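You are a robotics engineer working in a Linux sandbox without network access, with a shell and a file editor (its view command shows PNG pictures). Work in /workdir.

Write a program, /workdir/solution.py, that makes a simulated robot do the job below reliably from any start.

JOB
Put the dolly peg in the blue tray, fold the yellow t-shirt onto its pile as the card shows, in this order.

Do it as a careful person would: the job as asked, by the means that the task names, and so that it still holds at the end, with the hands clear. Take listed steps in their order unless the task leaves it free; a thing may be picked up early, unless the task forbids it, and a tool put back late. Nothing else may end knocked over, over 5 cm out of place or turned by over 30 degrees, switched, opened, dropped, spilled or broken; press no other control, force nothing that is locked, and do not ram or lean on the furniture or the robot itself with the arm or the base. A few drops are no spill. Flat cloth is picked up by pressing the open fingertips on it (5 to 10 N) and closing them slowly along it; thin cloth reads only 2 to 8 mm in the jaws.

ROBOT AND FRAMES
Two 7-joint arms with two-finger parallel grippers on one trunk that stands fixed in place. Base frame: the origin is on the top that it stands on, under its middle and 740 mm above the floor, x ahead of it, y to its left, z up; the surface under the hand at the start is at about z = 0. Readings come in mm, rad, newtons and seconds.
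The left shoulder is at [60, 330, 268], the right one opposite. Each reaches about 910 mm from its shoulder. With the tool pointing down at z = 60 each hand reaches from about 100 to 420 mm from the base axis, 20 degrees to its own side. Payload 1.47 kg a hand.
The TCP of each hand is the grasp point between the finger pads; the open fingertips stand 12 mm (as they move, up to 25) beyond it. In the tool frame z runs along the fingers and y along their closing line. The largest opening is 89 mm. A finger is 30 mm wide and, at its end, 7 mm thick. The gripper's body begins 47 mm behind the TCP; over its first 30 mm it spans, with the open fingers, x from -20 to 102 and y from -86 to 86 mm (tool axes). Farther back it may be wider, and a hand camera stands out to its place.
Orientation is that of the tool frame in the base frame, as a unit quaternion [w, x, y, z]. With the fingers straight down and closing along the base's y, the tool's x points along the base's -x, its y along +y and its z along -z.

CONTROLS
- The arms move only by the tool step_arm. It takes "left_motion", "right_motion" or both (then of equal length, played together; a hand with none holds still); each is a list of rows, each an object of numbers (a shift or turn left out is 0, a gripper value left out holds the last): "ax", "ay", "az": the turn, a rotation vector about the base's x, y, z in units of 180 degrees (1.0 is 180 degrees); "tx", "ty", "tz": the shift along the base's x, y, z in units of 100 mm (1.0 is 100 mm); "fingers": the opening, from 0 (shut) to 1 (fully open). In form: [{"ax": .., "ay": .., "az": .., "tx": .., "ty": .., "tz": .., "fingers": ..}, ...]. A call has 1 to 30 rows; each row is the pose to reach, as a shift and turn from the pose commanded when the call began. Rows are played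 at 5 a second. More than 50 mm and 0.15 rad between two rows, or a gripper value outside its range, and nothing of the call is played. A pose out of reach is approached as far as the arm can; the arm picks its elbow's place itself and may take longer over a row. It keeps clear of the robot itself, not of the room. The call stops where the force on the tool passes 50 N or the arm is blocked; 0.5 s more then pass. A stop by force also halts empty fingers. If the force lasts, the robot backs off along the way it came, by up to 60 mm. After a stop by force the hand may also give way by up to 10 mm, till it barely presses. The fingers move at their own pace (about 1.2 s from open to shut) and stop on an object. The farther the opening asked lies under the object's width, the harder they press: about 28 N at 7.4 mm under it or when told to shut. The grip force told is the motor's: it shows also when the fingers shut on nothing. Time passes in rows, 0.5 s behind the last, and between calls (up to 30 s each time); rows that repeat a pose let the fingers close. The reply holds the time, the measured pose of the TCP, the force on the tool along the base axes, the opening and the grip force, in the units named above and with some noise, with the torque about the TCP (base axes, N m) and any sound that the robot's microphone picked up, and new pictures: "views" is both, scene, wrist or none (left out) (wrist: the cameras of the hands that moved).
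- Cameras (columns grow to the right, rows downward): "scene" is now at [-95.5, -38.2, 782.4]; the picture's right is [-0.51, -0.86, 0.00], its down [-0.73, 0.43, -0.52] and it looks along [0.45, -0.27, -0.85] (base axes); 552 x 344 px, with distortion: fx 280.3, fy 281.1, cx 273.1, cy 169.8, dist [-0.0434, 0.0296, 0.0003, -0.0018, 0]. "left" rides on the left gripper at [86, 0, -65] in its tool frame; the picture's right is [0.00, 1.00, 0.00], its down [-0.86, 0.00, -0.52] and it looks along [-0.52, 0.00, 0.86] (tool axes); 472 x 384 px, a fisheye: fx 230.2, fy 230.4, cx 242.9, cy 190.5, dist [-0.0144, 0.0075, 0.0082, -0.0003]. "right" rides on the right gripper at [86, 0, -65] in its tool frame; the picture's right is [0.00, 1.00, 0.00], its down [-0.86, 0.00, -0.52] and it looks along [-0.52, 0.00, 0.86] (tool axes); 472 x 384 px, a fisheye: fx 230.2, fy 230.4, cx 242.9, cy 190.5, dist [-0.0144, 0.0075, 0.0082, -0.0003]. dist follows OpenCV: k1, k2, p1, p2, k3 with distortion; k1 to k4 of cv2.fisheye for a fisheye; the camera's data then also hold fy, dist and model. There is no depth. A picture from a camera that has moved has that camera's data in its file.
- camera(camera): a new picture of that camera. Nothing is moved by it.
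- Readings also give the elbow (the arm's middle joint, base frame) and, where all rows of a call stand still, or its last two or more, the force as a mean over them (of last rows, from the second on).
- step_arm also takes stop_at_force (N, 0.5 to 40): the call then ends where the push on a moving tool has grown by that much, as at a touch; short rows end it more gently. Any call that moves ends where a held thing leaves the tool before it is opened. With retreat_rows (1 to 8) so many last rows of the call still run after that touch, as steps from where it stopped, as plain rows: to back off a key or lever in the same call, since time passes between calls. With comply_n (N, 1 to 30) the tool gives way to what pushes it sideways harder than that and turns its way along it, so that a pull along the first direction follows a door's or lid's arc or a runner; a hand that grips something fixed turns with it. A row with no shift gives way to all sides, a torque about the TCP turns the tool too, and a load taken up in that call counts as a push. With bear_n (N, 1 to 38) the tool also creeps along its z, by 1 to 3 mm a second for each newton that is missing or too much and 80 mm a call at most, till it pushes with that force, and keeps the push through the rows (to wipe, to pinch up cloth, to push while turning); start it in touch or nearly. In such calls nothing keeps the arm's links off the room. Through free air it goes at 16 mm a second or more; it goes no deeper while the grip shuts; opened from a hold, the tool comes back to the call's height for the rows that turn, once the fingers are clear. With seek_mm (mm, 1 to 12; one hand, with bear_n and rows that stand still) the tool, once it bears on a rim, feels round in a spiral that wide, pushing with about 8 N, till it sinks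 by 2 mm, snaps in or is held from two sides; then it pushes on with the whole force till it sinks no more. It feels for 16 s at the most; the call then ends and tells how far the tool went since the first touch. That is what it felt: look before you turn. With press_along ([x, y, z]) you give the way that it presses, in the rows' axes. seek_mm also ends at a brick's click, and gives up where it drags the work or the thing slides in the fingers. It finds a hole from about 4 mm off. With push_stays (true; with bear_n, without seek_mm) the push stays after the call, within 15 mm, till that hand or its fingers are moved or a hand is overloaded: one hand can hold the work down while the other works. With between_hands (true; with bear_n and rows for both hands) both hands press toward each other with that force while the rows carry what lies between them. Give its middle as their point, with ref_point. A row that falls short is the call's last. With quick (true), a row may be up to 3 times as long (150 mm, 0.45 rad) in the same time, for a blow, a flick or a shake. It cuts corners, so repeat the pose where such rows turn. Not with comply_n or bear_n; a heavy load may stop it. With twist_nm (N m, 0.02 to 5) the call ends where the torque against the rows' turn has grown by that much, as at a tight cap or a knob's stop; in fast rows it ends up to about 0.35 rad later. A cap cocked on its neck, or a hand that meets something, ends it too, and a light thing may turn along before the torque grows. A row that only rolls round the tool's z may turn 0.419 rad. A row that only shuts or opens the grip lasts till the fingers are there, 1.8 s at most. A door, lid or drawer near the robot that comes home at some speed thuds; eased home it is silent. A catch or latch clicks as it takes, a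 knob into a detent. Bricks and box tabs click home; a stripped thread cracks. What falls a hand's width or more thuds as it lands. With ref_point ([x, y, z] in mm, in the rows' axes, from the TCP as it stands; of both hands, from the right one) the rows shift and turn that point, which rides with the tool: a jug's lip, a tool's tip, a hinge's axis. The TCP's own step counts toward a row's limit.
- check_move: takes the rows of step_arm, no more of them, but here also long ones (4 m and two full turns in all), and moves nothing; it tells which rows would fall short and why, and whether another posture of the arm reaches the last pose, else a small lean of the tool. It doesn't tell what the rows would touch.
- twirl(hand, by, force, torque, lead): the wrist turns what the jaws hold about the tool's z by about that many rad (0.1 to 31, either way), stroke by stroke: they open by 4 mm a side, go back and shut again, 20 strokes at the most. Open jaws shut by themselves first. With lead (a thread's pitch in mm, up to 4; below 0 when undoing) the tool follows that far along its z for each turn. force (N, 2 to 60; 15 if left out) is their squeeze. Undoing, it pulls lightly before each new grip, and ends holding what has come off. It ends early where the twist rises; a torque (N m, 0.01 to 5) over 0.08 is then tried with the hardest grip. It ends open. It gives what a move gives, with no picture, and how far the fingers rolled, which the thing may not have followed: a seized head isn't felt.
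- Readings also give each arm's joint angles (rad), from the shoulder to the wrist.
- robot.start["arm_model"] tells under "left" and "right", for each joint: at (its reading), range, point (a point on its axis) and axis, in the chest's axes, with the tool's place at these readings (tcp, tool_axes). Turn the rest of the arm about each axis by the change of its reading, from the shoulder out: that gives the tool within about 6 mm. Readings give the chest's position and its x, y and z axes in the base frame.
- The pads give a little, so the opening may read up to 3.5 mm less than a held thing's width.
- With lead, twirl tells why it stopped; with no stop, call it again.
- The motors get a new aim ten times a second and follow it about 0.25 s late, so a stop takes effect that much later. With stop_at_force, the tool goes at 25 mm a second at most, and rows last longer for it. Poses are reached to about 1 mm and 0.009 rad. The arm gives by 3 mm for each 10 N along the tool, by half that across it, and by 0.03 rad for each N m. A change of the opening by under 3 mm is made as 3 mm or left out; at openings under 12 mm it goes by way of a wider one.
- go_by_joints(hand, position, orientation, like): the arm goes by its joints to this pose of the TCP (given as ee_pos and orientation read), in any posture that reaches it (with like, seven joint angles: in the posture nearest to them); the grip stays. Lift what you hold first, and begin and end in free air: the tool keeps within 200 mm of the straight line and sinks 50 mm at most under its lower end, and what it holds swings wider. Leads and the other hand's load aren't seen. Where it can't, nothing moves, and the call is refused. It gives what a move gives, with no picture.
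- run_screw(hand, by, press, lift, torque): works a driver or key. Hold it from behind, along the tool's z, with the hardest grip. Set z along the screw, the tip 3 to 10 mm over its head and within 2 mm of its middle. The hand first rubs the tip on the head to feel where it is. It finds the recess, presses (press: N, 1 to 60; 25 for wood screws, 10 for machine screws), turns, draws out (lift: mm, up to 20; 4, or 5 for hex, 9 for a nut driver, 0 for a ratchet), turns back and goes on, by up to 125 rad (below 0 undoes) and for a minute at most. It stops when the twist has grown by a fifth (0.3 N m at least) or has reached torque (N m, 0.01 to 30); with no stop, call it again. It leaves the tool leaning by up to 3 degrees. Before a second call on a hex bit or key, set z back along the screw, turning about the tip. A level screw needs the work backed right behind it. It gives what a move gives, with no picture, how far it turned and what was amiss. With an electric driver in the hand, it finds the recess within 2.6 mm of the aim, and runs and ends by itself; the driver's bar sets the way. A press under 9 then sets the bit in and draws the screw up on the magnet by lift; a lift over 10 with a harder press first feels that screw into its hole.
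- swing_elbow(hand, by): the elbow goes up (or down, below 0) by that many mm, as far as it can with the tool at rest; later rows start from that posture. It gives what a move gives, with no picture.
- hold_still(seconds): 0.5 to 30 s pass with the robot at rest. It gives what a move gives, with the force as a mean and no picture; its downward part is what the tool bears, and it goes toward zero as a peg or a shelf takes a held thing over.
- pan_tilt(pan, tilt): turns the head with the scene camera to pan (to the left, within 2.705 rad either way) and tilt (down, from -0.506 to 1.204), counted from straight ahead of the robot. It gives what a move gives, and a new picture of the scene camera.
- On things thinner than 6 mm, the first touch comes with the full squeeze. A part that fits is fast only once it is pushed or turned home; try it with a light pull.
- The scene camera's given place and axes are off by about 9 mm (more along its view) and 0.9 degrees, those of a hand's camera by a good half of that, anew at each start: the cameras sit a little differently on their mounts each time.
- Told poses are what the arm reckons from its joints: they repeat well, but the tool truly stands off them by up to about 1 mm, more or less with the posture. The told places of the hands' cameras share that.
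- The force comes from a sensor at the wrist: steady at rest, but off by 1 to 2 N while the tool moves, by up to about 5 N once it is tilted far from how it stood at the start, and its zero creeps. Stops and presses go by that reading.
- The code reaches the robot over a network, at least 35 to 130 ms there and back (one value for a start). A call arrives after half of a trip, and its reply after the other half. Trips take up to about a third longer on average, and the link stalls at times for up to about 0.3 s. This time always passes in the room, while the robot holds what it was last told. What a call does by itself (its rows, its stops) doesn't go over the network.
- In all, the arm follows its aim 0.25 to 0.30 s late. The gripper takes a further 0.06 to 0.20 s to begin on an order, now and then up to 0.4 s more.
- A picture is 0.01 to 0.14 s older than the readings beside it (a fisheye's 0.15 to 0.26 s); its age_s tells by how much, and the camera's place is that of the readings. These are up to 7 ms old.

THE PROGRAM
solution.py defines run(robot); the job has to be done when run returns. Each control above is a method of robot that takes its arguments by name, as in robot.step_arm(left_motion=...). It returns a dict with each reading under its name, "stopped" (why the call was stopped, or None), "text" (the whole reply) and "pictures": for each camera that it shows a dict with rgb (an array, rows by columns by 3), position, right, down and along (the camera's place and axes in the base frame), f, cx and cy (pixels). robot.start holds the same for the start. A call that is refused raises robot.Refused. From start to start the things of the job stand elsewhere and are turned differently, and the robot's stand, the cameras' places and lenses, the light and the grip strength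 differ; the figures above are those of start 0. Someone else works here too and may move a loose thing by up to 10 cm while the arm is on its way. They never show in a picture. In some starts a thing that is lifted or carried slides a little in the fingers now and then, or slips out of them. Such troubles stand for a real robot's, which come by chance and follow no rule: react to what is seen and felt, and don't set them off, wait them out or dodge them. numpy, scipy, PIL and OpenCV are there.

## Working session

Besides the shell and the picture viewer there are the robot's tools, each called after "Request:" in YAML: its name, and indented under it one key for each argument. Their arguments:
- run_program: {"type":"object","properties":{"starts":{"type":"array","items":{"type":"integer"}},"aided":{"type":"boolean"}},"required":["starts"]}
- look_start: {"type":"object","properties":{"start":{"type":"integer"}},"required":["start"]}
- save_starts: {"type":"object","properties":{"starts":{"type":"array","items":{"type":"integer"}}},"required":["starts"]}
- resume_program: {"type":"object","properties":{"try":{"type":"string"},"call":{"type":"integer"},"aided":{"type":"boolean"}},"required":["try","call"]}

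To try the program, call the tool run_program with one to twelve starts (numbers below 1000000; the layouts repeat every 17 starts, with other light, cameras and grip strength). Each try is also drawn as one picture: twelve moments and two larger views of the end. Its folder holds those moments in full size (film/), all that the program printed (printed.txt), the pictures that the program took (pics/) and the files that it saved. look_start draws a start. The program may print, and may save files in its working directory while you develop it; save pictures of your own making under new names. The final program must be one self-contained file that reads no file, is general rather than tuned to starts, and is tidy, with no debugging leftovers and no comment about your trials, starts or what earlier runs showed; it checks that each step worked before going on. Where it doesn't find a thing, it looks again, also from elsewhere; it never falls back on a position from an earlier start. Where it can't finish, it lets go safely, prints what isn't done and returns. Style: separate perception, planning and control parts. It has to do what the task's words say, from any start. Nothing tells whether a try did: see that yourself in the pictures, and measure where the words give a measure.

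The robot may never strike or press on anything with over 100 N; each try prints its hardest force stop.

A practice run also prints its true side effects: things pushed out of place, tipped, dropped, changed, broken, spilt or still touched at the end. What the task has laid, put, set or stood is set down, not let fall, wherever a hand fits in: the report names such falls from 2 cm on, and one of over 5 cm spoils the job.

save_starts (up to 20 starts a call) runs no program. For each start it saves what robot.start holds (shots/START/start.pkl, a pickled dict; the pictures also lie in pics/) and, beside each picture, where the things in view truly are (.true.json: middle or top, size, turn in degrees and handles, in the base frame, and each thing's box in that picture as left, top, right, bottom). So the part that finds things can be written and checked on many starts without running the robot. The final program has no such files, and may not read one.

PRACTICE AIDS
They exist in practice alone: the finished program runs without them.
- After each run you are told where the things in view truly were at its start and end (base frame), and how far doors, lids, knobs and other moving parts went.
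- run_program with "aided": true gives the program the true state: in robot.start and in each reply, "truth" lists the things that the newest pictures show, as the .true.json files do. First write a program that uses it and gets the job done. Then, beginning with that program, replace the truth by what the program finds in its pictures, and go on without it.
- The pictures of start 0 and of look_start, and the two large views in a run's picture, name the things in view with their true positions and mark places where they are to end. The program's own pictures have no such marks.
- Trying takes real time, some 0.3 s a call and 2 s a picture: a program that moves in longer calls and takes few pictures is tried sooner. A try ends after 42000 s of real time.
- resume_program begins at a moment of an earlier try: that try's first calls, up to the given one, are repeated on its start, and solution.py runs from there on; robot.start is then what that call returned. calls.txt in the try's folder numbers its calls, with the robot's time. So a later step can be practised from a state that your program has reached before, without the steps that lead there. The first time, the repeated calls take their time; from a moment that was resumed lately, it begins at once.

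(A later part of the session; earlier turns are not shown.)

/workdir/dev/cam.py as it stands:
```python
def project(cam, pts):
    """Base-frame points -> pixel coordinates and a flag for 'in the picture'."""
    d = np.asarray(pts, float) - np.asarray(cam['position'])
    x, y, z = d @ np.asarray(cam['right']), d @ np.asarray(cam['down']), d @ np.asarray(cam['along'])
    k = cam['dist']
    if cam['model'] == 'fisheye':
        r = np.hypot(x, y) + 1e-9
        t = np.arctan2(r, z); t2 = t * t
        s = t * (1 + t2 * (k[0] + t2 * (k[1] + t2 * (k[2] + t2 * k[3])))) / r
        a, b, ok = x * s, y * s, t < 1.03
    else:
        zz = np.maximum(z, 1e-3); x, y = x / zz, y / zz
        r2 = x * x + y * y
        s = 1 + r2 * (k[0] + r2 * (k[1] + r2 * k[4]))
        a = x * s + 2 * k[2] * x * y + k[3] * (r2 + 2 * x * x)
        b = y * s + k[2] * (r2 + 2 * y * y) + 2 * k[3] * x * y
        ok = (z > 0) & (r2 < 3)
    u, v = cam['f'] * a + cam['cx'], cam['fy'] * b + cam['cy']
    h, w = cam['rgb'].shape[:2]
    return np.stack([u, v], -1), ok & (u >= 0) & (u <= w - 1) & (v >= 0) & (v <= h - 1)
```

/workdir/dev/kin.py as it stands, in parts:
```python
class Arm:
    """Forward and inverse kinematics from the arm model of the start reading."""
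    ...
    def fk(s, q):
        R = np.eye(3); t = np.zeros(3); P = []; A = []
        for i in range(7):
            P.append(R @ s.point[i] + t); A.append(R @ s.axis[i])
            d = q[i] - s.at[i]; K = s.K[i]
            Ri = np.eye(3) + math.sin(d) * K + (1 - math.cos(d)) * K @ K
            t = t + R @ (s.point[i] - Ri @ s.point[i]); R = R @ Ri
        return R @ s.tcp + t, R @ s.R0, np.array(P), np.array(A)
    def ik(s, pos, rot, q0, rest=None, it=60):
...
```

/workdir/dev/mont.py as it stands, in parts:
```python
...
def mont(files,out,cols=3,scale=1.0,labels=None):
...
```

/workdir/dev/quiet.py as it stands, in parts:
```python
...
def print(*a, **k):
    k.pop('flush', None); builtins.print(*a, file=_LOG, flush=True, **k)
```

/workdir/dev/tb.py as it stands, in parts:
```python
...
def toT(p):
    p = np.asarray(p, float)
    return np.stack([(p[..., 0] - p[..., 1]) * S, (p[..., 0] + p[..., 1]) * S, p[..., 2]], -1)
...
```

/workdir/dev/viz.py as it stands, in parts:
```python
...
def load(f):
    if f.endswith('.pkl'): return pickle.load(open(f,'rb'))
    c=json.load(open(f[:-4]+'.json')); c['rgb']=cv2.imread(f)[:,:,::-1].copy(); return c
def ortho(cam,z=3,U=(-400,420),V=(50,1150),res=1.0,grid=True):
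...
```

```bash
cd /workdir; for s in 0 7 8 12 13 2 3 4 5 6 9; do echo == $s; cat runs/008_start$s/log.txt | cut -c1-220; done; ls runs/008_start0 runs/008_start0/*/; cat dev/mont.py dev/pics.py
```

```text
== 0
(16, 6, 40, 14, 45, 6, 0)
   shirt [[617, 315, 2], [284, 315, 2], [198, -31, 3], [703, -31, 3], [450, -119, 2]] top 8.0 open 1.0
pinched t=19.5 real=435  l [301 313  26] F[-0.9, 0.1, 6.8] w2.8 e[-27 299 516] | r [603 316  28] F[-2.0, -0.7, 7.6] w2.8 e[400  14 446]
folded t=22.3 real=588  l [299 172  26] F[-0.9, -0.3, 5.9] w2.8 e[ -2 165 469] | r [602 173  26] F[1.4, 0.3, 2.1] w2.4 e[ 451 -161  507]
  !! left err 73.7 None
  !! right err 73.0 None
   shirt [[605, 139, 16], [293, 139, 16], [201, -25, 1], [704, -23, 2], [453, -115, 2]] top 25.0 open 0.81
pinched t=47.2 real=1226  r [702 -18  27] F[-0.8, 0.2, 6.2] w2.4 e[ 419 -137  524]
folded t=49.9 real=1287  l [280 300 174] F[-0.3, 0.0, 0.4] w53.6 e[-119  277  557] | r [567  30  26] F[-1.7, 0.3, 0.0] w2.4 e[ 334 -122  552]
   shirt [[609, 144, 17], [296, 138, 16], [211, -45, 2], [549, 36, 15], [467, -121, 2]] top 24.0 open 0.74
== 7
(16, 6, 0, 14, 45, 6, 0)
   shirt [[617, 315, 2], [284, 316, 2], [198, -31, 3], [703, -31, 3], [450, -119, 2]] top 8.0 open 1.0
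pinched t=17.6 real=389  l [300 313  26] F[-0.3, -1.1, 6.9] w2.8 e[-28 298 516] | r [603 314  27] F[-1.3, -0.3, 7.1] w3.6 e[399  14 445]
folded t=20.4 real=540  l [300 187  29] F[0.5, 1.3, 5.7] w3.6 e[-26 252 515] | r [602 188  29] F[0.2, 0.4, 5.1] w2.8 e[382 -62 515]
   shirt [[610, 139, 10], [288, 138, 16], [202, -23, 2], [705, -15, 2], [455, -109, 2]] top 28.0 open 0.81
pinched t=41.7 real=1062  r [701 -17  26] F[0.1, 0.4, 5.6] w2.0 e[ 418 -136  524]
folded t=44.4 real=1170  l [279 300 170] F[0.0, 0.1, 0.0] w53.5 e[-118  279  557] | r [582  26  29] F[0.0, -1.0, 4.9] w2.0 e[ 346 -143  553]
   shirt [[611, 146, 10], [292, 136, 15], [213, -45, 2], [542, 46, 13], [470, -115, 2]] top 24.0 open 0.73
== 8
(24, 6, 40, 14, 50, 6, 0)
   shirt [[617, 315, 2], [284, 315, 2], [198, -31, 3], [703, -31, 3], [450, -119, 2]] top 8.0 open 1.0
pinched t=17.7 real=392  l [300 308  26] F[-0.2, -1.4, 5.9] w4.3 e[-29 299 516] | r [603 311  26] F[-2.3, -0.8, 6.9] w2.5 e[398  14 446]
folded t=21.4 real=598  l [299 167  26] F[1.6, 0.3, 4.2] w2.9 e[ -1 165 468] | r [602 169  25] F[1.2, 0.1, 3.2] w2.2 e[ 445 -157  510]
  !! left err 75.8 None
  !! right err 72.7 None
   shirt [[605, 127, 19], [297, 132, 21], [202, -25, 2], [702, -22, 2], [453, -117, 2]] top 24.0 open 0.8
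pinched t=36.7 real=932  r [698 -16  26] F[-1.7, 0.8, 8.5] w2.5 e[ 416 -136  525]
folded t=39.4 real=1026  l [280 300 174] F[0.4, 0.4, 0.3] w53.6 e[-120  277  557] | r [563  31  26] F[-1.0, 1.4, 0.5] w2.5 e[ 333 -122  552]
   shirt [[607, 130, 19], [300, 127, 21], [211, -41, 2], [532, 41, 14], [465, -119, 2]] top 31.0 open 0.7
== 12
(24, 6, 0, 14, 50, 6, 0)
   shirt [[617, 315, 2], [284, 315, 2], [198, -31, 3], [703, -31, 3], [450, -119, 2]] top 8.0 open 1.0
pinched t=17.6 real=422  l [301 309  26] F[-1.1, -0.3, 7.4] w2.4 e[-28 301 516] | r [604 310  27] F[-1.0, -1.0, 7.3] w4.3 e[399  13 447]
folded t=20.5 real=582  l [301 182  30] F[0.0, 0.4, 3.5] w2.4 e[-27 253 515] | r [603 184  29] F[0.0, 2.0, 8.4] w2.4 e[382 -64 516]
   shirt [[609, 125, 19], [295, 128, 15], [201, -25, 1], [703, -23, 2], [453, -115, 2]] top 27.0 open 0.79
pinched t=37.4 real=974  r [698 -16  26] F[-1.7, 0.7, 8.1] w2.4 e[ 417 -137  524]
folded t=40.1 real=1083  l [278 301 171] F[-0.2, -0.3, 0.1] w53.3 e[-119  280  557] | r [579  27  29] F[-0.4, -1.2, 5.5] w2.4 e[ 344 -144  554]
   shirt [[610, 130, 20], [296, 128, 15], [209, -41, 2], [527, 40, 15], [465, -117, 2]] top 28.0 open 0.69
== 13
(24, 6, 20, 14, 50, 9, 0)
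   shirt [[617, 315, 2], [284, 315, 2], [198, -31, 3], [703, -31, 3], [450, -119, 2]] top 8.0 open 1.0
pinched t=18.6 real=447  l [301 309  26] F[-1.3, -1.3, 6.9] w3.1 e[-28 298 516] | r [604 311  26] F[-2.1, -0.7, 7.3] w5.5 e[400  11 448]
folded t=21.4 real=598  l [299 176  30] F[-0.1, 0.2, 0.2] w2.0 e[-19 211 502] | r [602 176  29] F[-1.0, -0.3, 1.1] w2.3 e[ 396 -105  526]
   shirt [[613, 139, 16], [297, 173, 12], [202, -23, 2], [706, -18, 2], [455, -108, 2]] top 26.0 open 0.84
pinched t=36.9 real=910  r [697 -16  26] F[-1.1, -0.1, 6.5] w2.7 e[ 417 -141  525]
folded t=39.7 real=1059  l [279 301 170] F[0.0, 0.1, 0.2] w52.6 e[-117  278  556] | r [570  29  31] F[0.2, 0.9, 0.5] w2.7 e[ 332 -147  557]
   shirt [[619, 148, 16], [301, 169, 12], [211, -32, 2], [566, 31, 13], [466, -112, 2]] top 27.0 open 0.79
== 2
(24, 6, 20, 30, 60, 6, 0)
   shirt [[666, 315, 2], [334, 315, 2], [247, -31, 3], [752, -31, 3], [500, -120, 2]] top 8.0 open 1.0
pinched t=17.7 real=407  l [350 309  26] F[-1.5, 0.3, 8.2] w2.6 e[  1 300 494] | r [653 311  26] F[-1.0, -0.8, 7.3] w3.6 e[421  15 425]
folded t=20.4 real=552  l [349 175  28] F[0.5, -0.6, 4.3] w2.6 e[  7 198 476] | r [652 176  28] F[-0.7, 0.6, 2.3] w3.6 e[ 421 -102  512]
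   shirt [[651, 116, 24], [345, 115, 17], [254, -26, 1], [757, -17, 2], [507, -111, 2]] top 38.0 open 0.76
pinched t=39.2 real=1015  r [747 -16  26] F[-0.8, 1.7, 7.3] w4.3 e[ 447 -134  505]
folded t=41.9 real=1120  l [327 302 169] F[0.0, 0.0, 0.2] w52.8 e[-75 276 542] | r [619  29  28] F[-1.1, -0.2, 1.6] w2.6 e[ 354 -131  549]
   shirt [[651, 122, 23], [352, 113, 16], [266, -45, 2], [577, 49, 20], [520, -112, 11]] top 36.0 open 0.62
== 3
(16, 6, 20, 30, 60, 9, 0)
   shirt [[666, 315, 2], [334, 315, 2], [247, -31, 3], [752, -31, 3], [500, -120, 2]] top 8.0 open 1.0
pinched t=17.9 real=413  l [350 313  26] F[-1.3, -1.1, 6.4] w2.7 e[  1 307 494] | r [654 314  27] F[-1.2, -0.7, 7.1] w3.5 e[421  18 423]
folded t=21.0 real=581  l [348 179  30] F[0.0, -0.2, 0.1] w2.7 e[  9 207 478] | r [652 179  30] F[-0.2, 0.0, 1.7] w3.2 e[ 419 -101  513]
   shirt [[659, 116, 13], [350, 179, 13], [251, -21, 2], [756, -16, 3], [504, -107, 2]] top 30.0 open 0.83
pinched t=39.9 real=941  r [751 -17  27] F[-0.5, 0.2, 6.4] w1.9 e[ 448 -135  504]
folded t=42.8 real=1042  l [328 300 170] F[0.0, -0.1, -0.7] w53.7 e[-74 278 542] | r [623  28  30] F[-0.2, 0.1, 0.5] w1.6 e[ 355 -130  548]
   shirt [[665, 124, 13], [354, 173, 13], [261, -28, 2], [584, 58, 15], [515, -106, 2]] top 36.0 open 0.7
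== 4
(12, 8, 20, 14, 40, 6, 0)
   shirt [[666, 315, 2], [334, 315, 2], [247, -31, 3], [752, -31, 3], [500, -120, 2]] top 8.0 open 1.0
pinched t=12.2 real=170  l [350 315  26] F[-1.2, -0.5, 7.2] w2.4 e[  2 308 493] | r [654 318  26] F[-1.8, -1.1, 7.4] w2.4 e[422  25 412]
folded t=15.3 real=294  l [349 181  28] F[0.5, -0.1, 2.1] w1.9 e[  8 203 477] | r [652 181  28] F[-0.6, 0.9, 3.1] w1.9 e[ 422 -101  511]
   shirt [[662, 146, 12], [342, 149, 15], [250, -25, 1], [752, -21, 2], [502, -115, 2]] top 23.0 open 0.81
pinched t=35.9 real=776  r [754 -18  26] F[0.1, 0.3, 5.6] w1.9 e[ 453 -134  500]
folded t=39.7 real=895  l [329 301 170] F[-0.2, 0.0, -0.1] w53.1 e[-74 277 542] | r [625  27  28] F[0.5, -0.3, 1.9] w1.6 e[ 356 -127  547]
   shirt [[662, 146, 11], [342, 149, 15], [257, -40, 1], [602, 35, 13], [512, -119, 2]] top 29.0 open 0.74
== 5
(20, 6, 40, 24, 50, 6, 1)
   shirt [[666, 315, 2], [334, 315, 2], [247, -31, 3], [752, -31, 3], [500, -120, 2]] top 8.0 open 1.0
pinched t=17.5 real=230  l [342 302  26] F[0.2, -1.5, 7.2] w1.5 e[-14 283 507] | r [661 304  27] F[-1.9, 1.1, 7.2] w1.5 e[441  -2 429]
folded t=20.5 real=347  l [342 163  30] F[1.3, -0.1, 4.4] w1.5 e[ 14 150 444] | r [659 164  33] F[-0.3, 1.1, 8.6] w1.5 e[ 467 -177  496]
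  !! left err 77.0 None
  !! right err 72.9 None
   shirt [[651, 147, 31], [349, 204, 23], [250, -21, 3], [753, -26, 2], [501, -113, 2]] top 31.0 open 0.81
pinched t=45.0 real=1044  r [735 -22  26] F[-0.2, 1.9, 7.6] w4.6 e[ 432 -142  517]
folded t=47.7 real=1155  l [330 299 173] F[0.0, 0.0, 0.2] w53.6 e[-74 275 542] | r [602  26  31] F[0.1, -0.5, 1.7] w4.2 e[ 341 -116  549]
   shirt [[655, 158, 32], [351, 201, 23], [254, -22, 2], [588, 50, 38], [504, -112, 2]] top 43.0 open 0.69
== 6
(20, 6, 0, 24, 50, 8, 1)
   shirt [[666, 315, 2], [334, 315, 2], [247, -31, 3], [752, -31, 3], [500, -120, 2]] top 8.0 open 1.0
pinched t=18.5 real=297  l [343 302  26] F[0.3, -0.3, 8.9] w0.0 e[-13 284 507] | r [661 304  28] F[-1.2, 1.0, 6.7] w1.5 e[441  -2 429]
folded t=21.2 real=412  l [343 178  27] F[0.2, -0.3, 0.1] w0.0 e[  1 244 493] | r [659 179  32] F[-0.4, 1.2, 5.6] w1.5 e[409 -62 501]
   shirt [[653, 145, 24], [394, 274, 12], [251, -19, 2], [752, -25, 2], [502, -112, 2]] top 35.0 open 0.82
pinched t=39.5 real=914  r [735 -21  27] F[-1.0, 1.2, 8.6] w4.1 e[ 432 -142  516]
folded t=42.1 real=1004  l [326 300 169] F[0.2, -0.1, -0.2] w52.9 e[-74 279 542] | r [619  23  32] F[-0.4, -1.9, 6.6] w4.1 e[ 363 -138  548]
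   shirt [[656, 148, 24], [394, 274, 12], [254, -22, 2], [585, 34, 30], [505, -115, 2]] top 49.0 open 0.69
== 9
(16, 0, 20, 14, 45, 20, 0)
   shirt [[666, 315, 2], [334, 315, 2], [247, -31, 3], [752, -31, 3], [500, -120, 2]] top 8.0 open 1.0
pinched t=16.5 real=342  l [350 310  26] F[-1.4, -0.2, 8.1] w3.2 e[  1 290 495] | r [654 312  27] F[-1.4, -1.4, 6.9] w2.3 e[421   4 441]
folded t=19.3 real=487  l [348 179  40] F[0.3, -0.2, 0.5] w1.6 e[  4 211 483] | r [652 179  39] F[-0.2, -0.1, 0.1] w2.3 e[ 413 -102  517]
   shirt [[659, 177, 16], [346, 179, 13], [252, -24, 2], [756, -19, 3], [504, -110, 2]] top 21.0 open 0.89
pinched t=35.1 real=806  r [749 -16  27] F[-0.2, 0.9, 6.7] w2.0 e[ 436 -132  512]
folded t=37.7 real=891  l [328 300 169] F[-0.2, 0.1, -0.1] w53.6 e[-75 280 542] | r [623  27  41] F[0.3, -0.2, 0.0] w1.6 e[ 347 -138  552]
   shirt [[668, 175, 16], [355, 173, 13], [263, -31, 2], [635, 24, 13], [517, -112, 2]] top 28.0 open 0.83
runs/008_start0:
calls.txt
film
film.png
hem_done_left.pkl
hem_done_right.pkl
hem_held_left.pkl
hem_held_right.pkl
hem_pinch_left.pkl
hem_pinch_right.pkl
log.txt
pics
printed.txt
slv_done.pkl
slv_held_right.pkl
slv_pinch.pkl
solution.py

runs/008_start0/film/:
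00_0s.png
01_5s.png
02_5s.png
03_19s.png
04_27s.png
05_29s.png
06_29s.png
07_47s.png
08_52s.png
09_55s.png
10_55s.png
11_56s.png

runs/008_start0/pics/:
000_left.json
000_left.png
000_right.json
000_right.png
000_scene.json
000_scene.png
008_left.json
008_left.png
009_right.json
009_right.png
011_left.json
011_left.png
012_right.json
012_right.png
017_left.json
017_left.png
018_right.json
018_right.png
019_scene.json
019_scene.png
024_right.json
024_right.png
026_right.json
026_right.png
031_right.json
031_right.png
032_scene.json
032_scene.png
import sys,cv2,numpy as np
def mont(files,out,cols=3,scale=1.0,labels=None):
    ims=[cv2.imread(f) if isinstance(f,str) else f for f in files]
    ims=[cv2.resize(i,None,fx=scale,fy=scale,interpolation=cv2.INTER_CUBIC if scale>1 else cv2.INTER_AREA) for i in ims]
    h=max(i.shape[0] for i in ims);w=max(i.shape[1] for i in ims)
    rows=(len(ims)+cols-1)//cols
    M=np.zeros((rows*h,cols*w,3),np.uint8)
    for k,i in enumerate(ims):
        r,c=divmod(k,cols);M[r*h:r*h+i.shape[0],c*w:c*w+i.shape[1]]=i
        l=labels[k] if labels else (files[k].split('/')[-1] if isinstance(files[k],str) else str(k))
        cv2.putText(M,str(l),(c*w+4,r*h+14),0,0.5,(255,255,255),1)
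    cv2.imwrite(out,M)
if __name__=='__main__':
    mont(sys.argv[4:],sys.argv[1],int(sys.argv[2]),float(sys.argv[3]))
import sys,glob
from mont import mont
d=sorted(glob.glob('/workdir/runs/%s_*'%sys.argv[1]))[0]
pat=sys.argv[2] if len(sys.argv)>2 else ''
cols=int(sys.argv[3]) if len(sys.argv)>3 else 4
sc=float(sys.argv[4]) if len(sys.argv)>4 else 1
f=[x for x in sorted(glob.glob(d+'/pics/*.png')) if '/000_' not in x and any(p in x.split('/')[-1] for p in pat.split(','))]
if len(sys.argv)>5:
    a,b=sys.argv[5].split(':'); f=f[int(a or 0):int(b) if b else None]
mont(f,'/workdir/dev/m1.png',cols,sc); print(len(f))
```

```bash
cd /workdir/dev; cat > t.py <<'E'
from viz import *
S_=[0,7,8,12,13,2,3,4,5,6,9]
mont([load(f'../runs/008_start{s}/hem_done_right.pkl')['rgb'][:,:,::-1].copy() for s in S_],'m1.png',4,1,S_)
mont([load(f'../runs/008_start{s}/slv_done.pkl')['rgb'][:,:,::-1].copy() for s in S_],'m2.png',4,1,S_)
E
python3 t.py
```

```text
(no output)
```

View /workdir/dev/m1.png

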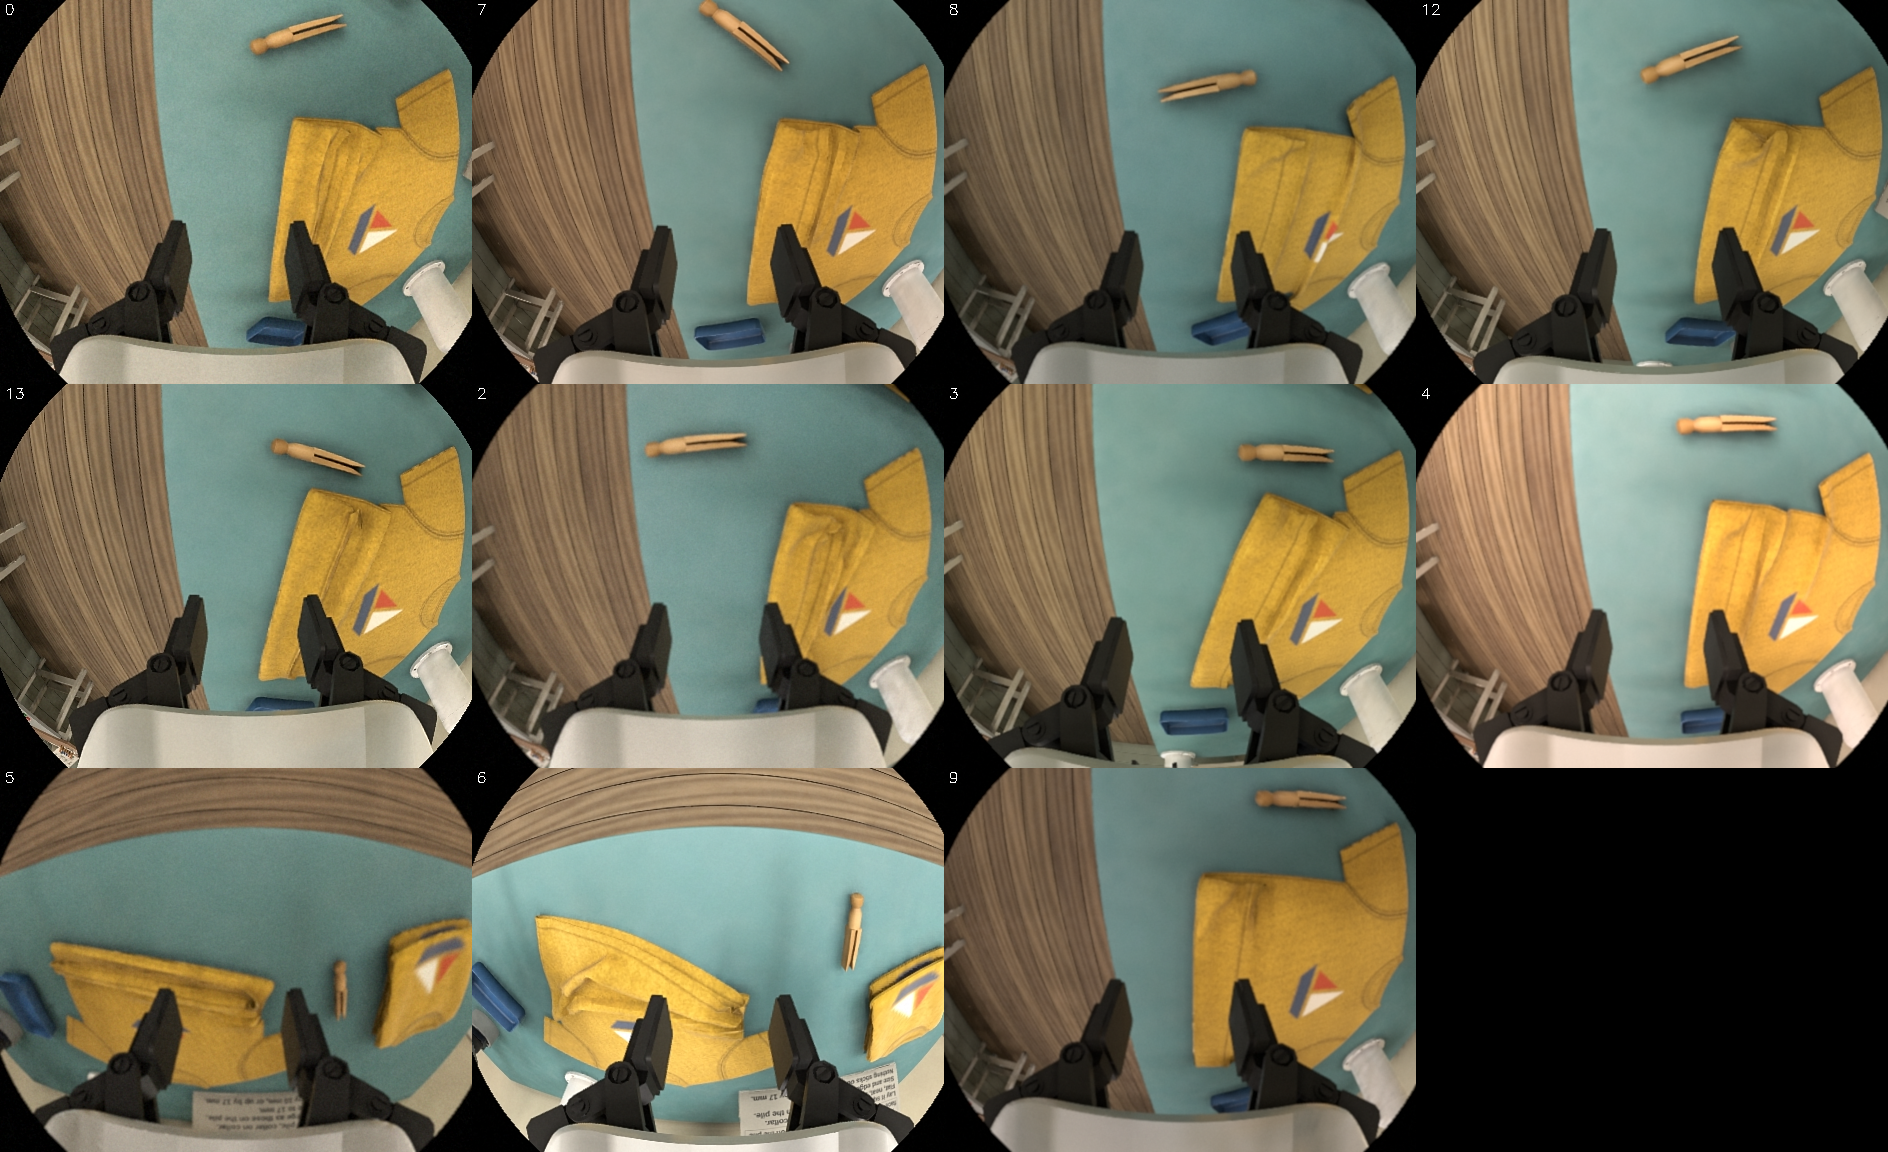

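View /workdir/dev/m2.png

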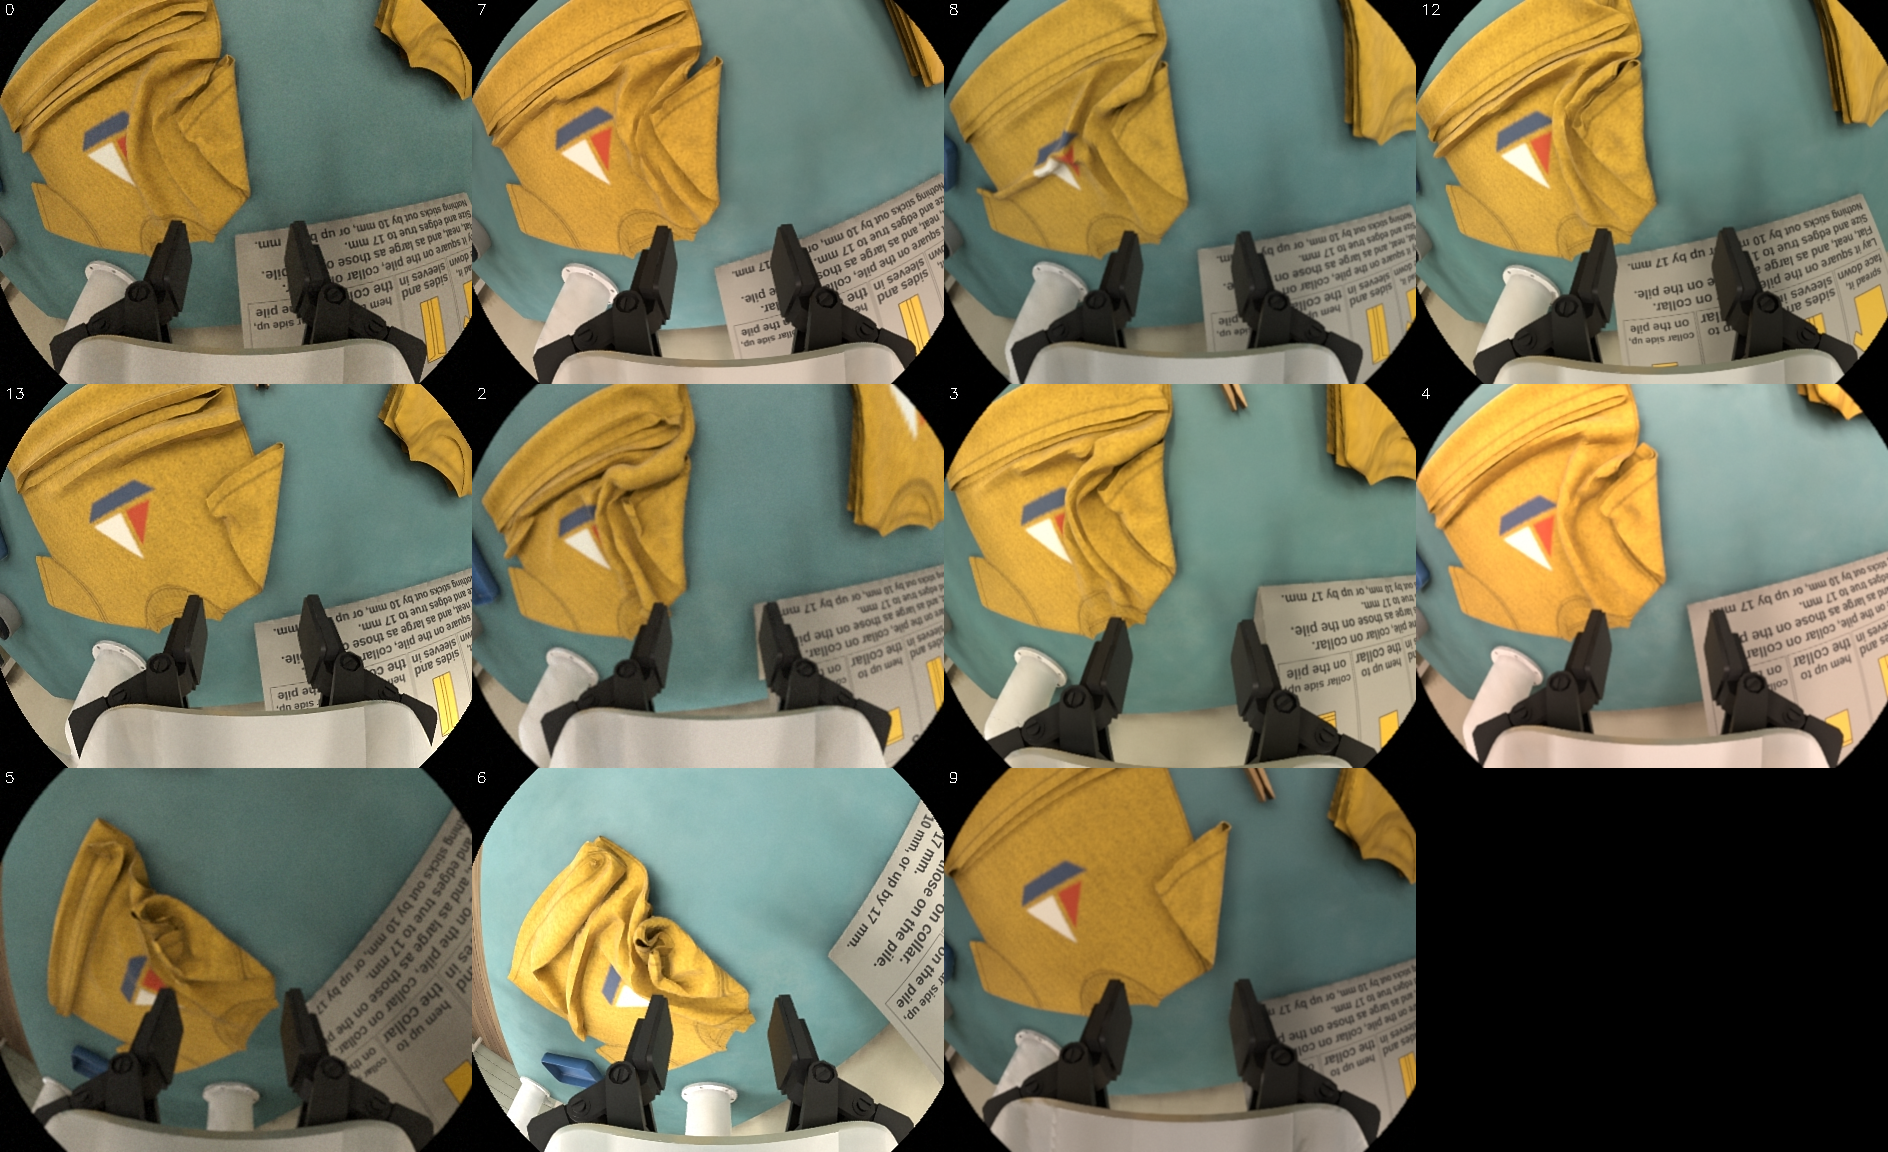

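```bash
cd /workdir/dev; cat > t.py <<'E'
from viz import *
exec(open('tb.py').read())
st0=pickle.load(open('../shots/1/start.pkl','rb'))
A={h:Arm(st0,h) for h in ('left','right')}
log=pickle.load(open('../runs/008_start1/ik.pkl','rb'))
print(A['right'].range, A['left'].range)
for e in log:
    for h,(q0,rows,q1,txt) in e.items():
        res=[]
        for mode in ('min',):
            q=np.array(q0)
            for p,x in rows:
                q,_,_=A[h].ik(p,Rot.from_quat(x),q)
            res.append(q)
        p,R,P,Ax=A[h].fk(np.array(q1))
        J=np.vstack([np.cross(Ax,p-P).T/300,Ax.T]); n=np.linalg.svd(J)[2][-1]; n*=np.sign(n[2])
        print(h[0],np.round(toT(p)).astype(int),np.array(q1),'null dev %.3f'%((np.array(q1)-res[0])@n),'elb',np.round(toT(P[3])).astype(int))
E
python3 t.py | cut -c1-140
```

```text
[[-3.05  3.05]
 [-2.02  2.06]
 [-3.05  3.05]
 [-0.05  3.16]
 [-3.05  3.05]
 [-1.66  3.11]
 [-3.05  3.05]] [[-3.05  3.05]
 [-2.02  2.06]
 [-3.05  3.05]
 [-0.05  3.16]
 [-3.05  3.05]
 [-1.66  3.11]
 [-3.05  3.05]]
r [675 151 163] [-0.25  0.25  0.19  1.92 -0.06  0.97  0.74] null dev -0.006 elb [ 376 -120  539]
r [646 167 145] [-0.21  0.24  0.2   1.99 -0.06  0.91  0.81] null dev -0.007 elb [ 371 -116  540]
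r [563 194 136] [-0.11  0.15  0.26  2.14 -0.05  0.85  0.97] null dev -0.010 elb [ 341 -121  550]
r [482 222 130] [-0.    0.11  0.33  2.23 -0.05  0.81  1.15] null dev -0.005 elb [ 321 -122  554]
r [400 250 120] [ 0.11  0.12  0.41  2.25 -0.07  0.79  1.35] null dev -0.007 elb [ 311 -114  553]
r [470 215 163] [ 0.01  0.01  0.33  2.23 -0.    0.9   1.12] null dev -0.010 elb [ 301 -141  560]
r [539 180 204] [-0.07 -0.03  0.23  2.14  0.01  1.02  0.94] null dev -0.007 elb [ 301 -153  562]
r [608 145 245] [-0.14 -0.    0.15  2.    0.    1.15  0.79] null dev -0.003 elb [ 312 -154  561]
r [677 112 287] [-0.21  0.08  0.08  1.78 -0.    1.28  0.64] null dev -0.005 elb [ 337 -147  556]
r [686 114 278] [-0.22  0.11  0.08  1.76 -0.01  1.26  0.44] null dev -0.005 elb [ 345 -142  554]
r [665 135 247] [-0.2   0.12  0.12  1.85 -0.01  1.18  0.2 ] null dev -0.002 elb [ 344 -139  553]
r [644 156 214] [-0.18  0.14  0.15  1.92 -0.02  1.09 -0.03] null dev -0.004 elb [ 346 -132  551]
r [621 178 183] [-0.15  0.17  0.2   1.98 -0.04  1.   -0.26] null dev -0.003 elb [ 350 -124  549]
r [600 199 150] [-0.14  0.22  0.24  2.01 -0.06  0.93 -0.48] null dev -0.002 elb [ 358 -112  543]
r [600 200 151] [-0.11  0.21  0.21  2.01 -0.05  0.92 -0.19] null dev -0.003 elb [ 357 -112  543]
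r [600 199 151] [-0.08  0.21  0.18  2.01 -0.04  0.92  0.1 ] null dev -0.001 elb [ 355 -111  544]
r [600 200 151] [-0.05  0.21  0.15  2.01 -0.04  0.92  0.39] null dev -0.004 elb [ 354 -109  543]
r [600 200 151] [-0.02  0.21  0.12  2.01 -0.03  0.92  0.68] null dev -0.001 elb [ 353 -109  544]
r [600 200 150] [ 0.01  0.21  0.09  2.02 -0.02  0.92  0.97] null dev -0.002 elb [ 351 -108  544]
r [600 199 150] [ 0.04  0.21  0.06  2.02 -0.01  0.92  1.26] null dev -0.002 elb [ 350 -107  544]
r [600 199 150] [ 0.06  0.21  0.03  2.02 -0.01  0.91  1.55] null dev -0.002 elb [ 349 -106  544]
r [600 199 150] [ 0.07  0.21  0.02  2.02 -0.    0.91  1.65] null dev -0.002 elb [ 348 -106  544]
r [600 199 150] [ 0.05  0.21  0.04  2.02 -0.01  0.91  1.36] null dev -0.003 elb [ 349 -106  544]
r [601 199 150] [ 0.02  0.21  0.07  2.02 -0.01  0.92  1.07] null dev -0.002 elb [ 351 -107  544]
r [601 199 151] [ 0.01  0.21  0.09  2.02 -0.02  0.92  0.89] null dev -0.002 elb [ 351 -108  544]
r [577  79 163] [-0.15 -0.13  0.09  2.39  0.02  0.88 -0.85] null dev -0.006 elb [ 283 -179  565]
r [555   8 125] [-0.19 -0.27  0.02  2.65  0.01  0.76 -0.96] null dev -0.007 elb [ 252 -205  564]
r [536 -27 121] [-0.21 -0.39 -0.02  2.76 -0.01  0.78 -1.03] null dev -0.006 elb [ 224 -226  559]
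r [527  13 187] [-0.14 -0.46  0.03  2.6   0.02  0.99 -1.02] null dev -0.007 elb [ 208 -240  554]
r [532  63 243] [-0.08 -0.38  0.06  2.37  0.03  1.16 -1.07] null dev -0.006 elb [ 229 -226  560]
r [564 134 284] [-0.02 -0.15  0.08  2.04  0.01  1.25 -1.23] null dev -0.007 elb [ 279 -182  566]
r [598 204 325] [ 0.01  0.11  0.1   1.64 -0.01  1.4  -1.4 ] null dev -0.001 elb [ 331 -128  554]
r [630 272 349] [ 0.03  0.35  0.14  1.26 -0.06  1.49 -1.57] null dev 0.003 elb [372 -77 526]
r [660 336 344] [ 0.05  0.47  0.17  1.15 -0.11  1.31 -1.75] null dev 0.003 elb [389 -52 506]
r [691 400 342] [ 0.06  0.63  0.21  0.97 -0.15  1.16 -1.95] null dev 0.005 elb [411 -23 474]
r [691 331 287] [-0.06  0.44  0.22  1.39 -0.09  1.02 -2.02] null dev -0.001 elb [396 -68 511]
r [689 262 238] [-0.14  0.33  0.21  1.65 -0.05  0.96 -2.12] null dev 0.001 elb [385 -96 528]
r [690 193 188] [-0.21  0.27  0.18  1.86 -0.03  0.9  -2.21] null dev 0.002 elb [ 378 -114  537]
r [691 124 137] [-0.28  0.25  0.15  2.01 -0.04  0.85 -2.29] null dev 0.001 elb [ 380 -124  539]
r [691  50 110] [-0.36  0.19  0.1   2.18 -0.03  0.77 -2.42] null dev 0.000 elb [ 371 -142  546]
r [690   0 100] [-0.42  0.14  0.07  2.27 -0.02  0.72 -2.52] null dev -0.000 elb [ 361 -154  551]
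r [519 151 170] [ 0.07 -0.1   0.1   2.32  0.01  0.91  2.29] null dev 0.001 elb [ 288 -169  565]
r [438 150 141] [ 0.15 -0.18  0.19  2.51  0.04  0.82  2.39] null dev 0.002 elb [ 266 -188  566]
r [357 149 110] [ 0.25 -0.21  0.31  2.63  0.09  0.72  2.51] null dev 0.005 elb [ 255 -194  565]
r [290 160 127] [ 0.33 -0.26  0.42  2.61  0.14  0.78  2.64] null dev 0.007 elb [ 244 -208  564]
r [270 166 170] [ 0.4  -0.33  0.39  2.52  0.15  0.93  2.69] null dev -0.052 elb [ 239 -229  561]
r [330 153 229] [ 0.33 -0.42  0.27  2.43  0.12  1.13  2.53] null dev 0.011 elb [ 230 -251  556]
r [397 150 217] [ 0.25 -0.35  0.18  2.42  0.07  1.07  2.4 ] null dev 0.009 elb [ 241 -232  561]
r [467 150 167] [ 0.18 -0.18  0.1   2.42  0.02  0.91  2.27] null dev 0.008 elb [ 271 -190  566]
r [537 150 117] [ 0.11  0.04  0.03  2.35 -0.    0.76  2.15] null dev 0.007 elb [ 314 -141  559]
r [560 150 100] [ 0.08  0.11  0.01  2.31 -0.    0.72  2.1 ] null dev 0.001 elb [ 330 -126  554]
l [515 300 125] [ 0.73  0.77  0.03  1.28 -0.03  0.88 -0.02] null dev 0.005 elb [ 51 287 442]
l [600 300 101] [ 0.74  1.04  0.03  0.97 -0.04  0.72 -0.02] null dev 0.004 elb [ 88 287 372]
l [544 318 151] [ 0.72  0.85  0.02  1.08 -0.02  0.97  0.03] null dev 0.002 elb [ 64 292 421]
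l [488 334 203] [ 0.69  0.75  0.01  1.04 -0.    1.28  0.06] null dev 0.005 elb [ 47 297 446]
l [448 352 238] [ 0.69  0.64 -0.03  1.12  0.02  1.38  0.24] null dev 0.003 elb [ 24 299 472]
l [416 371 267] [ 0.69  0.5  -0.08  1.26  0.04  1.38  0.47] null dev 0.003 elb [ -6 298 500]
l [384 390 295] [ 0.69  0.38 -0.13  1.35  0.05  1.4   0.7 ] null dev 0.005 elb [-34 298 520]
l [351 408 323] [ 0.69  0.29 -0.18  1.41  0.05  1.45  0.94] null dev 0.006 elb [-60 298 535]
l [328 398 321] [ 0.72  0.19 -0.19  1.54  0.04  1.41  1.15] null dev 0.009 elb [-85 293 546]
l [324 331 266] [ 0.8   0.14 -0.13  1.76  0.02  1.24  1.33] null dev 0.009 elb [-98 281 551]
l [319 264 211] [ 0.87  0.15 -0.07  1.91  0.01  1.08  1.5 ] null dev 0.009 elb [-96 271 550]
l [314 197 154] [ 0.95  0.21 -0.01  2.    0.    0.93  1.68] null dev 0.006 elb [-79 258 543]
l [310 130  99] [ 1.1   0.33 -0.03  2.01  0.01  0.8   1.85] null dev -0.084 elb [-52 233 528]
l [309  47 100] [ 1.2   0.41  0.01  1.88 -0.01  0.84  2.  ] null dev 0.004 elb [-40 208 516]
l [310  49 100] [ 1.17  0.41  0.05  1.88 -0.02  0.85  1.82] null dev 0.003 elb [-38 212 515]
l [311  91 100] [ 1.06  0.37  0.08  1.95 -0.04  0.82  1.46] null dev 0.003 elb [-44 229 523]
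l [309 135 100] [ 0.96  0.33  0.1   2.02 -0.05  0.8   1.09] null dev 0.003 elb [-51 246 529]
l [310 178 100] [ 0.86  0.3   0.13  2.06 -0.05  0.78  0.72] null dev 0.004 elb [-56 259 533]
l [309 221 100] [ 0.76  0.28  0.14  2.09 -0.05  0.78  0.35] null dev 0.003 elb [-60 272 535]
l [288 266 110] [ 0.66  0.19  0.15  2.18 -0.04  0.77  0.05] null dev 0.005 elb [-85 281 546]
l [222 315 140] [ 0.58 -0.06  0.11  2.38  0.01  0.82 -0.1 ] null dev 0.003 elb [-156  277  564]
l [200 329 149] [ 0.56 -0.14  0.09  2.44  0.02  0.84 -0.15] null dev 0.003 elb [-181  273  566]
```

```bash
cd /workdir/dev; cat > t.py <<'E'
from viz import *
import os
ims=[];lab=[]
for s in (0,2,7,9):
    for v in ('v1','v2','v3','v4'):
        f=f'../runs/007_start{s}/{v}.pkl'
        if os.path.exists(f):
            c=load(f)
            ims.append(ortho(c,z=45 if v=='v4' else 8,U=(-120,380),V=(600,1200) if v=='v4' else (230,830),res=1.25))
        else: ims.append(np.zeros((400,480,3),np.uint8))
        lab.append(f'{s} {v}')
mont(ims,'m1.png',4,1,lab)
exec(open('tb.py').read())
for s in range(17):
    tr=json.load(open(f'../shots/{s}/pics/000_scene.true.json'))
    tr=tr if isinstance(tr,list) else tr.get('things',tr)
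    out=[]
    for t in tr:
        if t['name'] in('blue tray','folded yellow t-shirt'):
            c=toT(t['centre']);a=math.radians(t['yaw']+45);sx,sy=t['size'][:2]
            if t['name']!='blue tray' and c[2]<20: continue
            P=np.array([c[:2]+i*sx/2*np.array([math.cos(a),math.sin(a)])+j*sy/2*np.array([-math.sin(a),math.cos(a)]) for i in(-1,1) for j in(-1,1)])
            k=P[P[:,0].argmax()] if t['name']=='blue tray' else P[P[:,0].argmin()]
            out.append('%s c%s yaw %.0f corner %s sz %s'%(t['name'][:4],c[:2].round(),t['yaw']+45,k.round(),t['size']))
    print(s,' | '.join(out))
E
python3 t.py
```

```text
0 blue c[133. 158.] yaw 154 corner [211. 204.] sz [100.0, 150.0, 30.0] | fold c[892. 133.] yaw 153 corner [756.  74.] sz [189.0, 229.0, 21.0]
1 blue c[267. 225.] yaw 175 corner [324. 295.] sz [100.0, 150.0, 30.0]
2 blue c[200.  98.] yaw 175 corner [256. 169.] sz [100.0, 150.0, 30.0] | fold c[912.  59.] yaw 175 corner [808. -46.] sz [189.0, 229.0, 21.0]
3 blue c[190. 230.] yaw 187 corner [249. 161.] sz [100.0, 150.0, 30.0] | fold c[911. 128.] yaw 175 corner [807.  22.] sz [189.0, 229.0, 21.0]
4 blue c[170. 130.] yaw 186 corner [227.  61.] sz [100.0, 150.0, 30.0]
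5 blue c[192.  98.] yaw 178 corner [245. 171.] sz [100.0, 150.0, 30.0]
6 blue c[169. 117.] yaw 212 corner [251.  80.] sz [100.0, 150.0, 30.0] | fold c[969.  94.] yaw 208 corner [832. 151.] sz [189.0, 229.0, 21.0]
7 blue c[146. 230.] yaw 198 corner [217. 174.] sz [100.0, 150.0, 30.0] | fold c[905. 150.] yaw 206 corner [770. 211.] sz [189.0, 229.0, 21.0]
8 blue c[170. 164.] yaw 216 corner [254. 133.] sz [100.0, 150.0, 30.0] | fold c[887.  78.] yaw 182 corner [788. 189.] sz [189.0, 229.0, 21.0]
9 fold c[945. 100.] yaw 156 corner [812.  34.] sz [189.0, 229.0, 21.0] | blue c[163. 117.] yaw 206 corner [241.  71.] sz [100.0, 150.0, 30.0]
10 blue c[209. 133.] yaw 185 corner [266.  63.] sz [100.0, 150.0, 30.0]
11 blue c[166.  90.] yaw 171 corner [227. 156.] sz [100.0, 150.0, 30.0] | fold c[956.  81.] yaw 188 corner [846. 181.] sz [189.0, 229.0, 21.0]
12 blue c[145. 162.] yaw 158 corner [219. 213.] sz [100.0, 150.0, 30.0] | fold c[891.  96.] yaw 192 corner [775. 189.] sz [189.0, 229.0, 21.0]
13 blue c[150. 184.] yaw 162 corner [221. 240.] sz [100.0, 150.0, 30.0] | fold c[890. 112.] yaw 148 corner [749.  65.] sz [189.0, 229.0, 21.0]
14 blue c[195. 119.] yaw 168 corner [260. 182.] sz [100.0, 150.0, 30.0]
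15 fold c[933.  57.] yaw 159 corner [804. -16.] sz [189.0, 229.0, 21.0] | blue c[167. 133.] yaw 195 corner [235.  73.] sz [100.0, 150.0, 30.0]
16 blue c[180. 103.] yaw 173 corner [239. 171.] sz [100.0, 150.0, 30.0]
```

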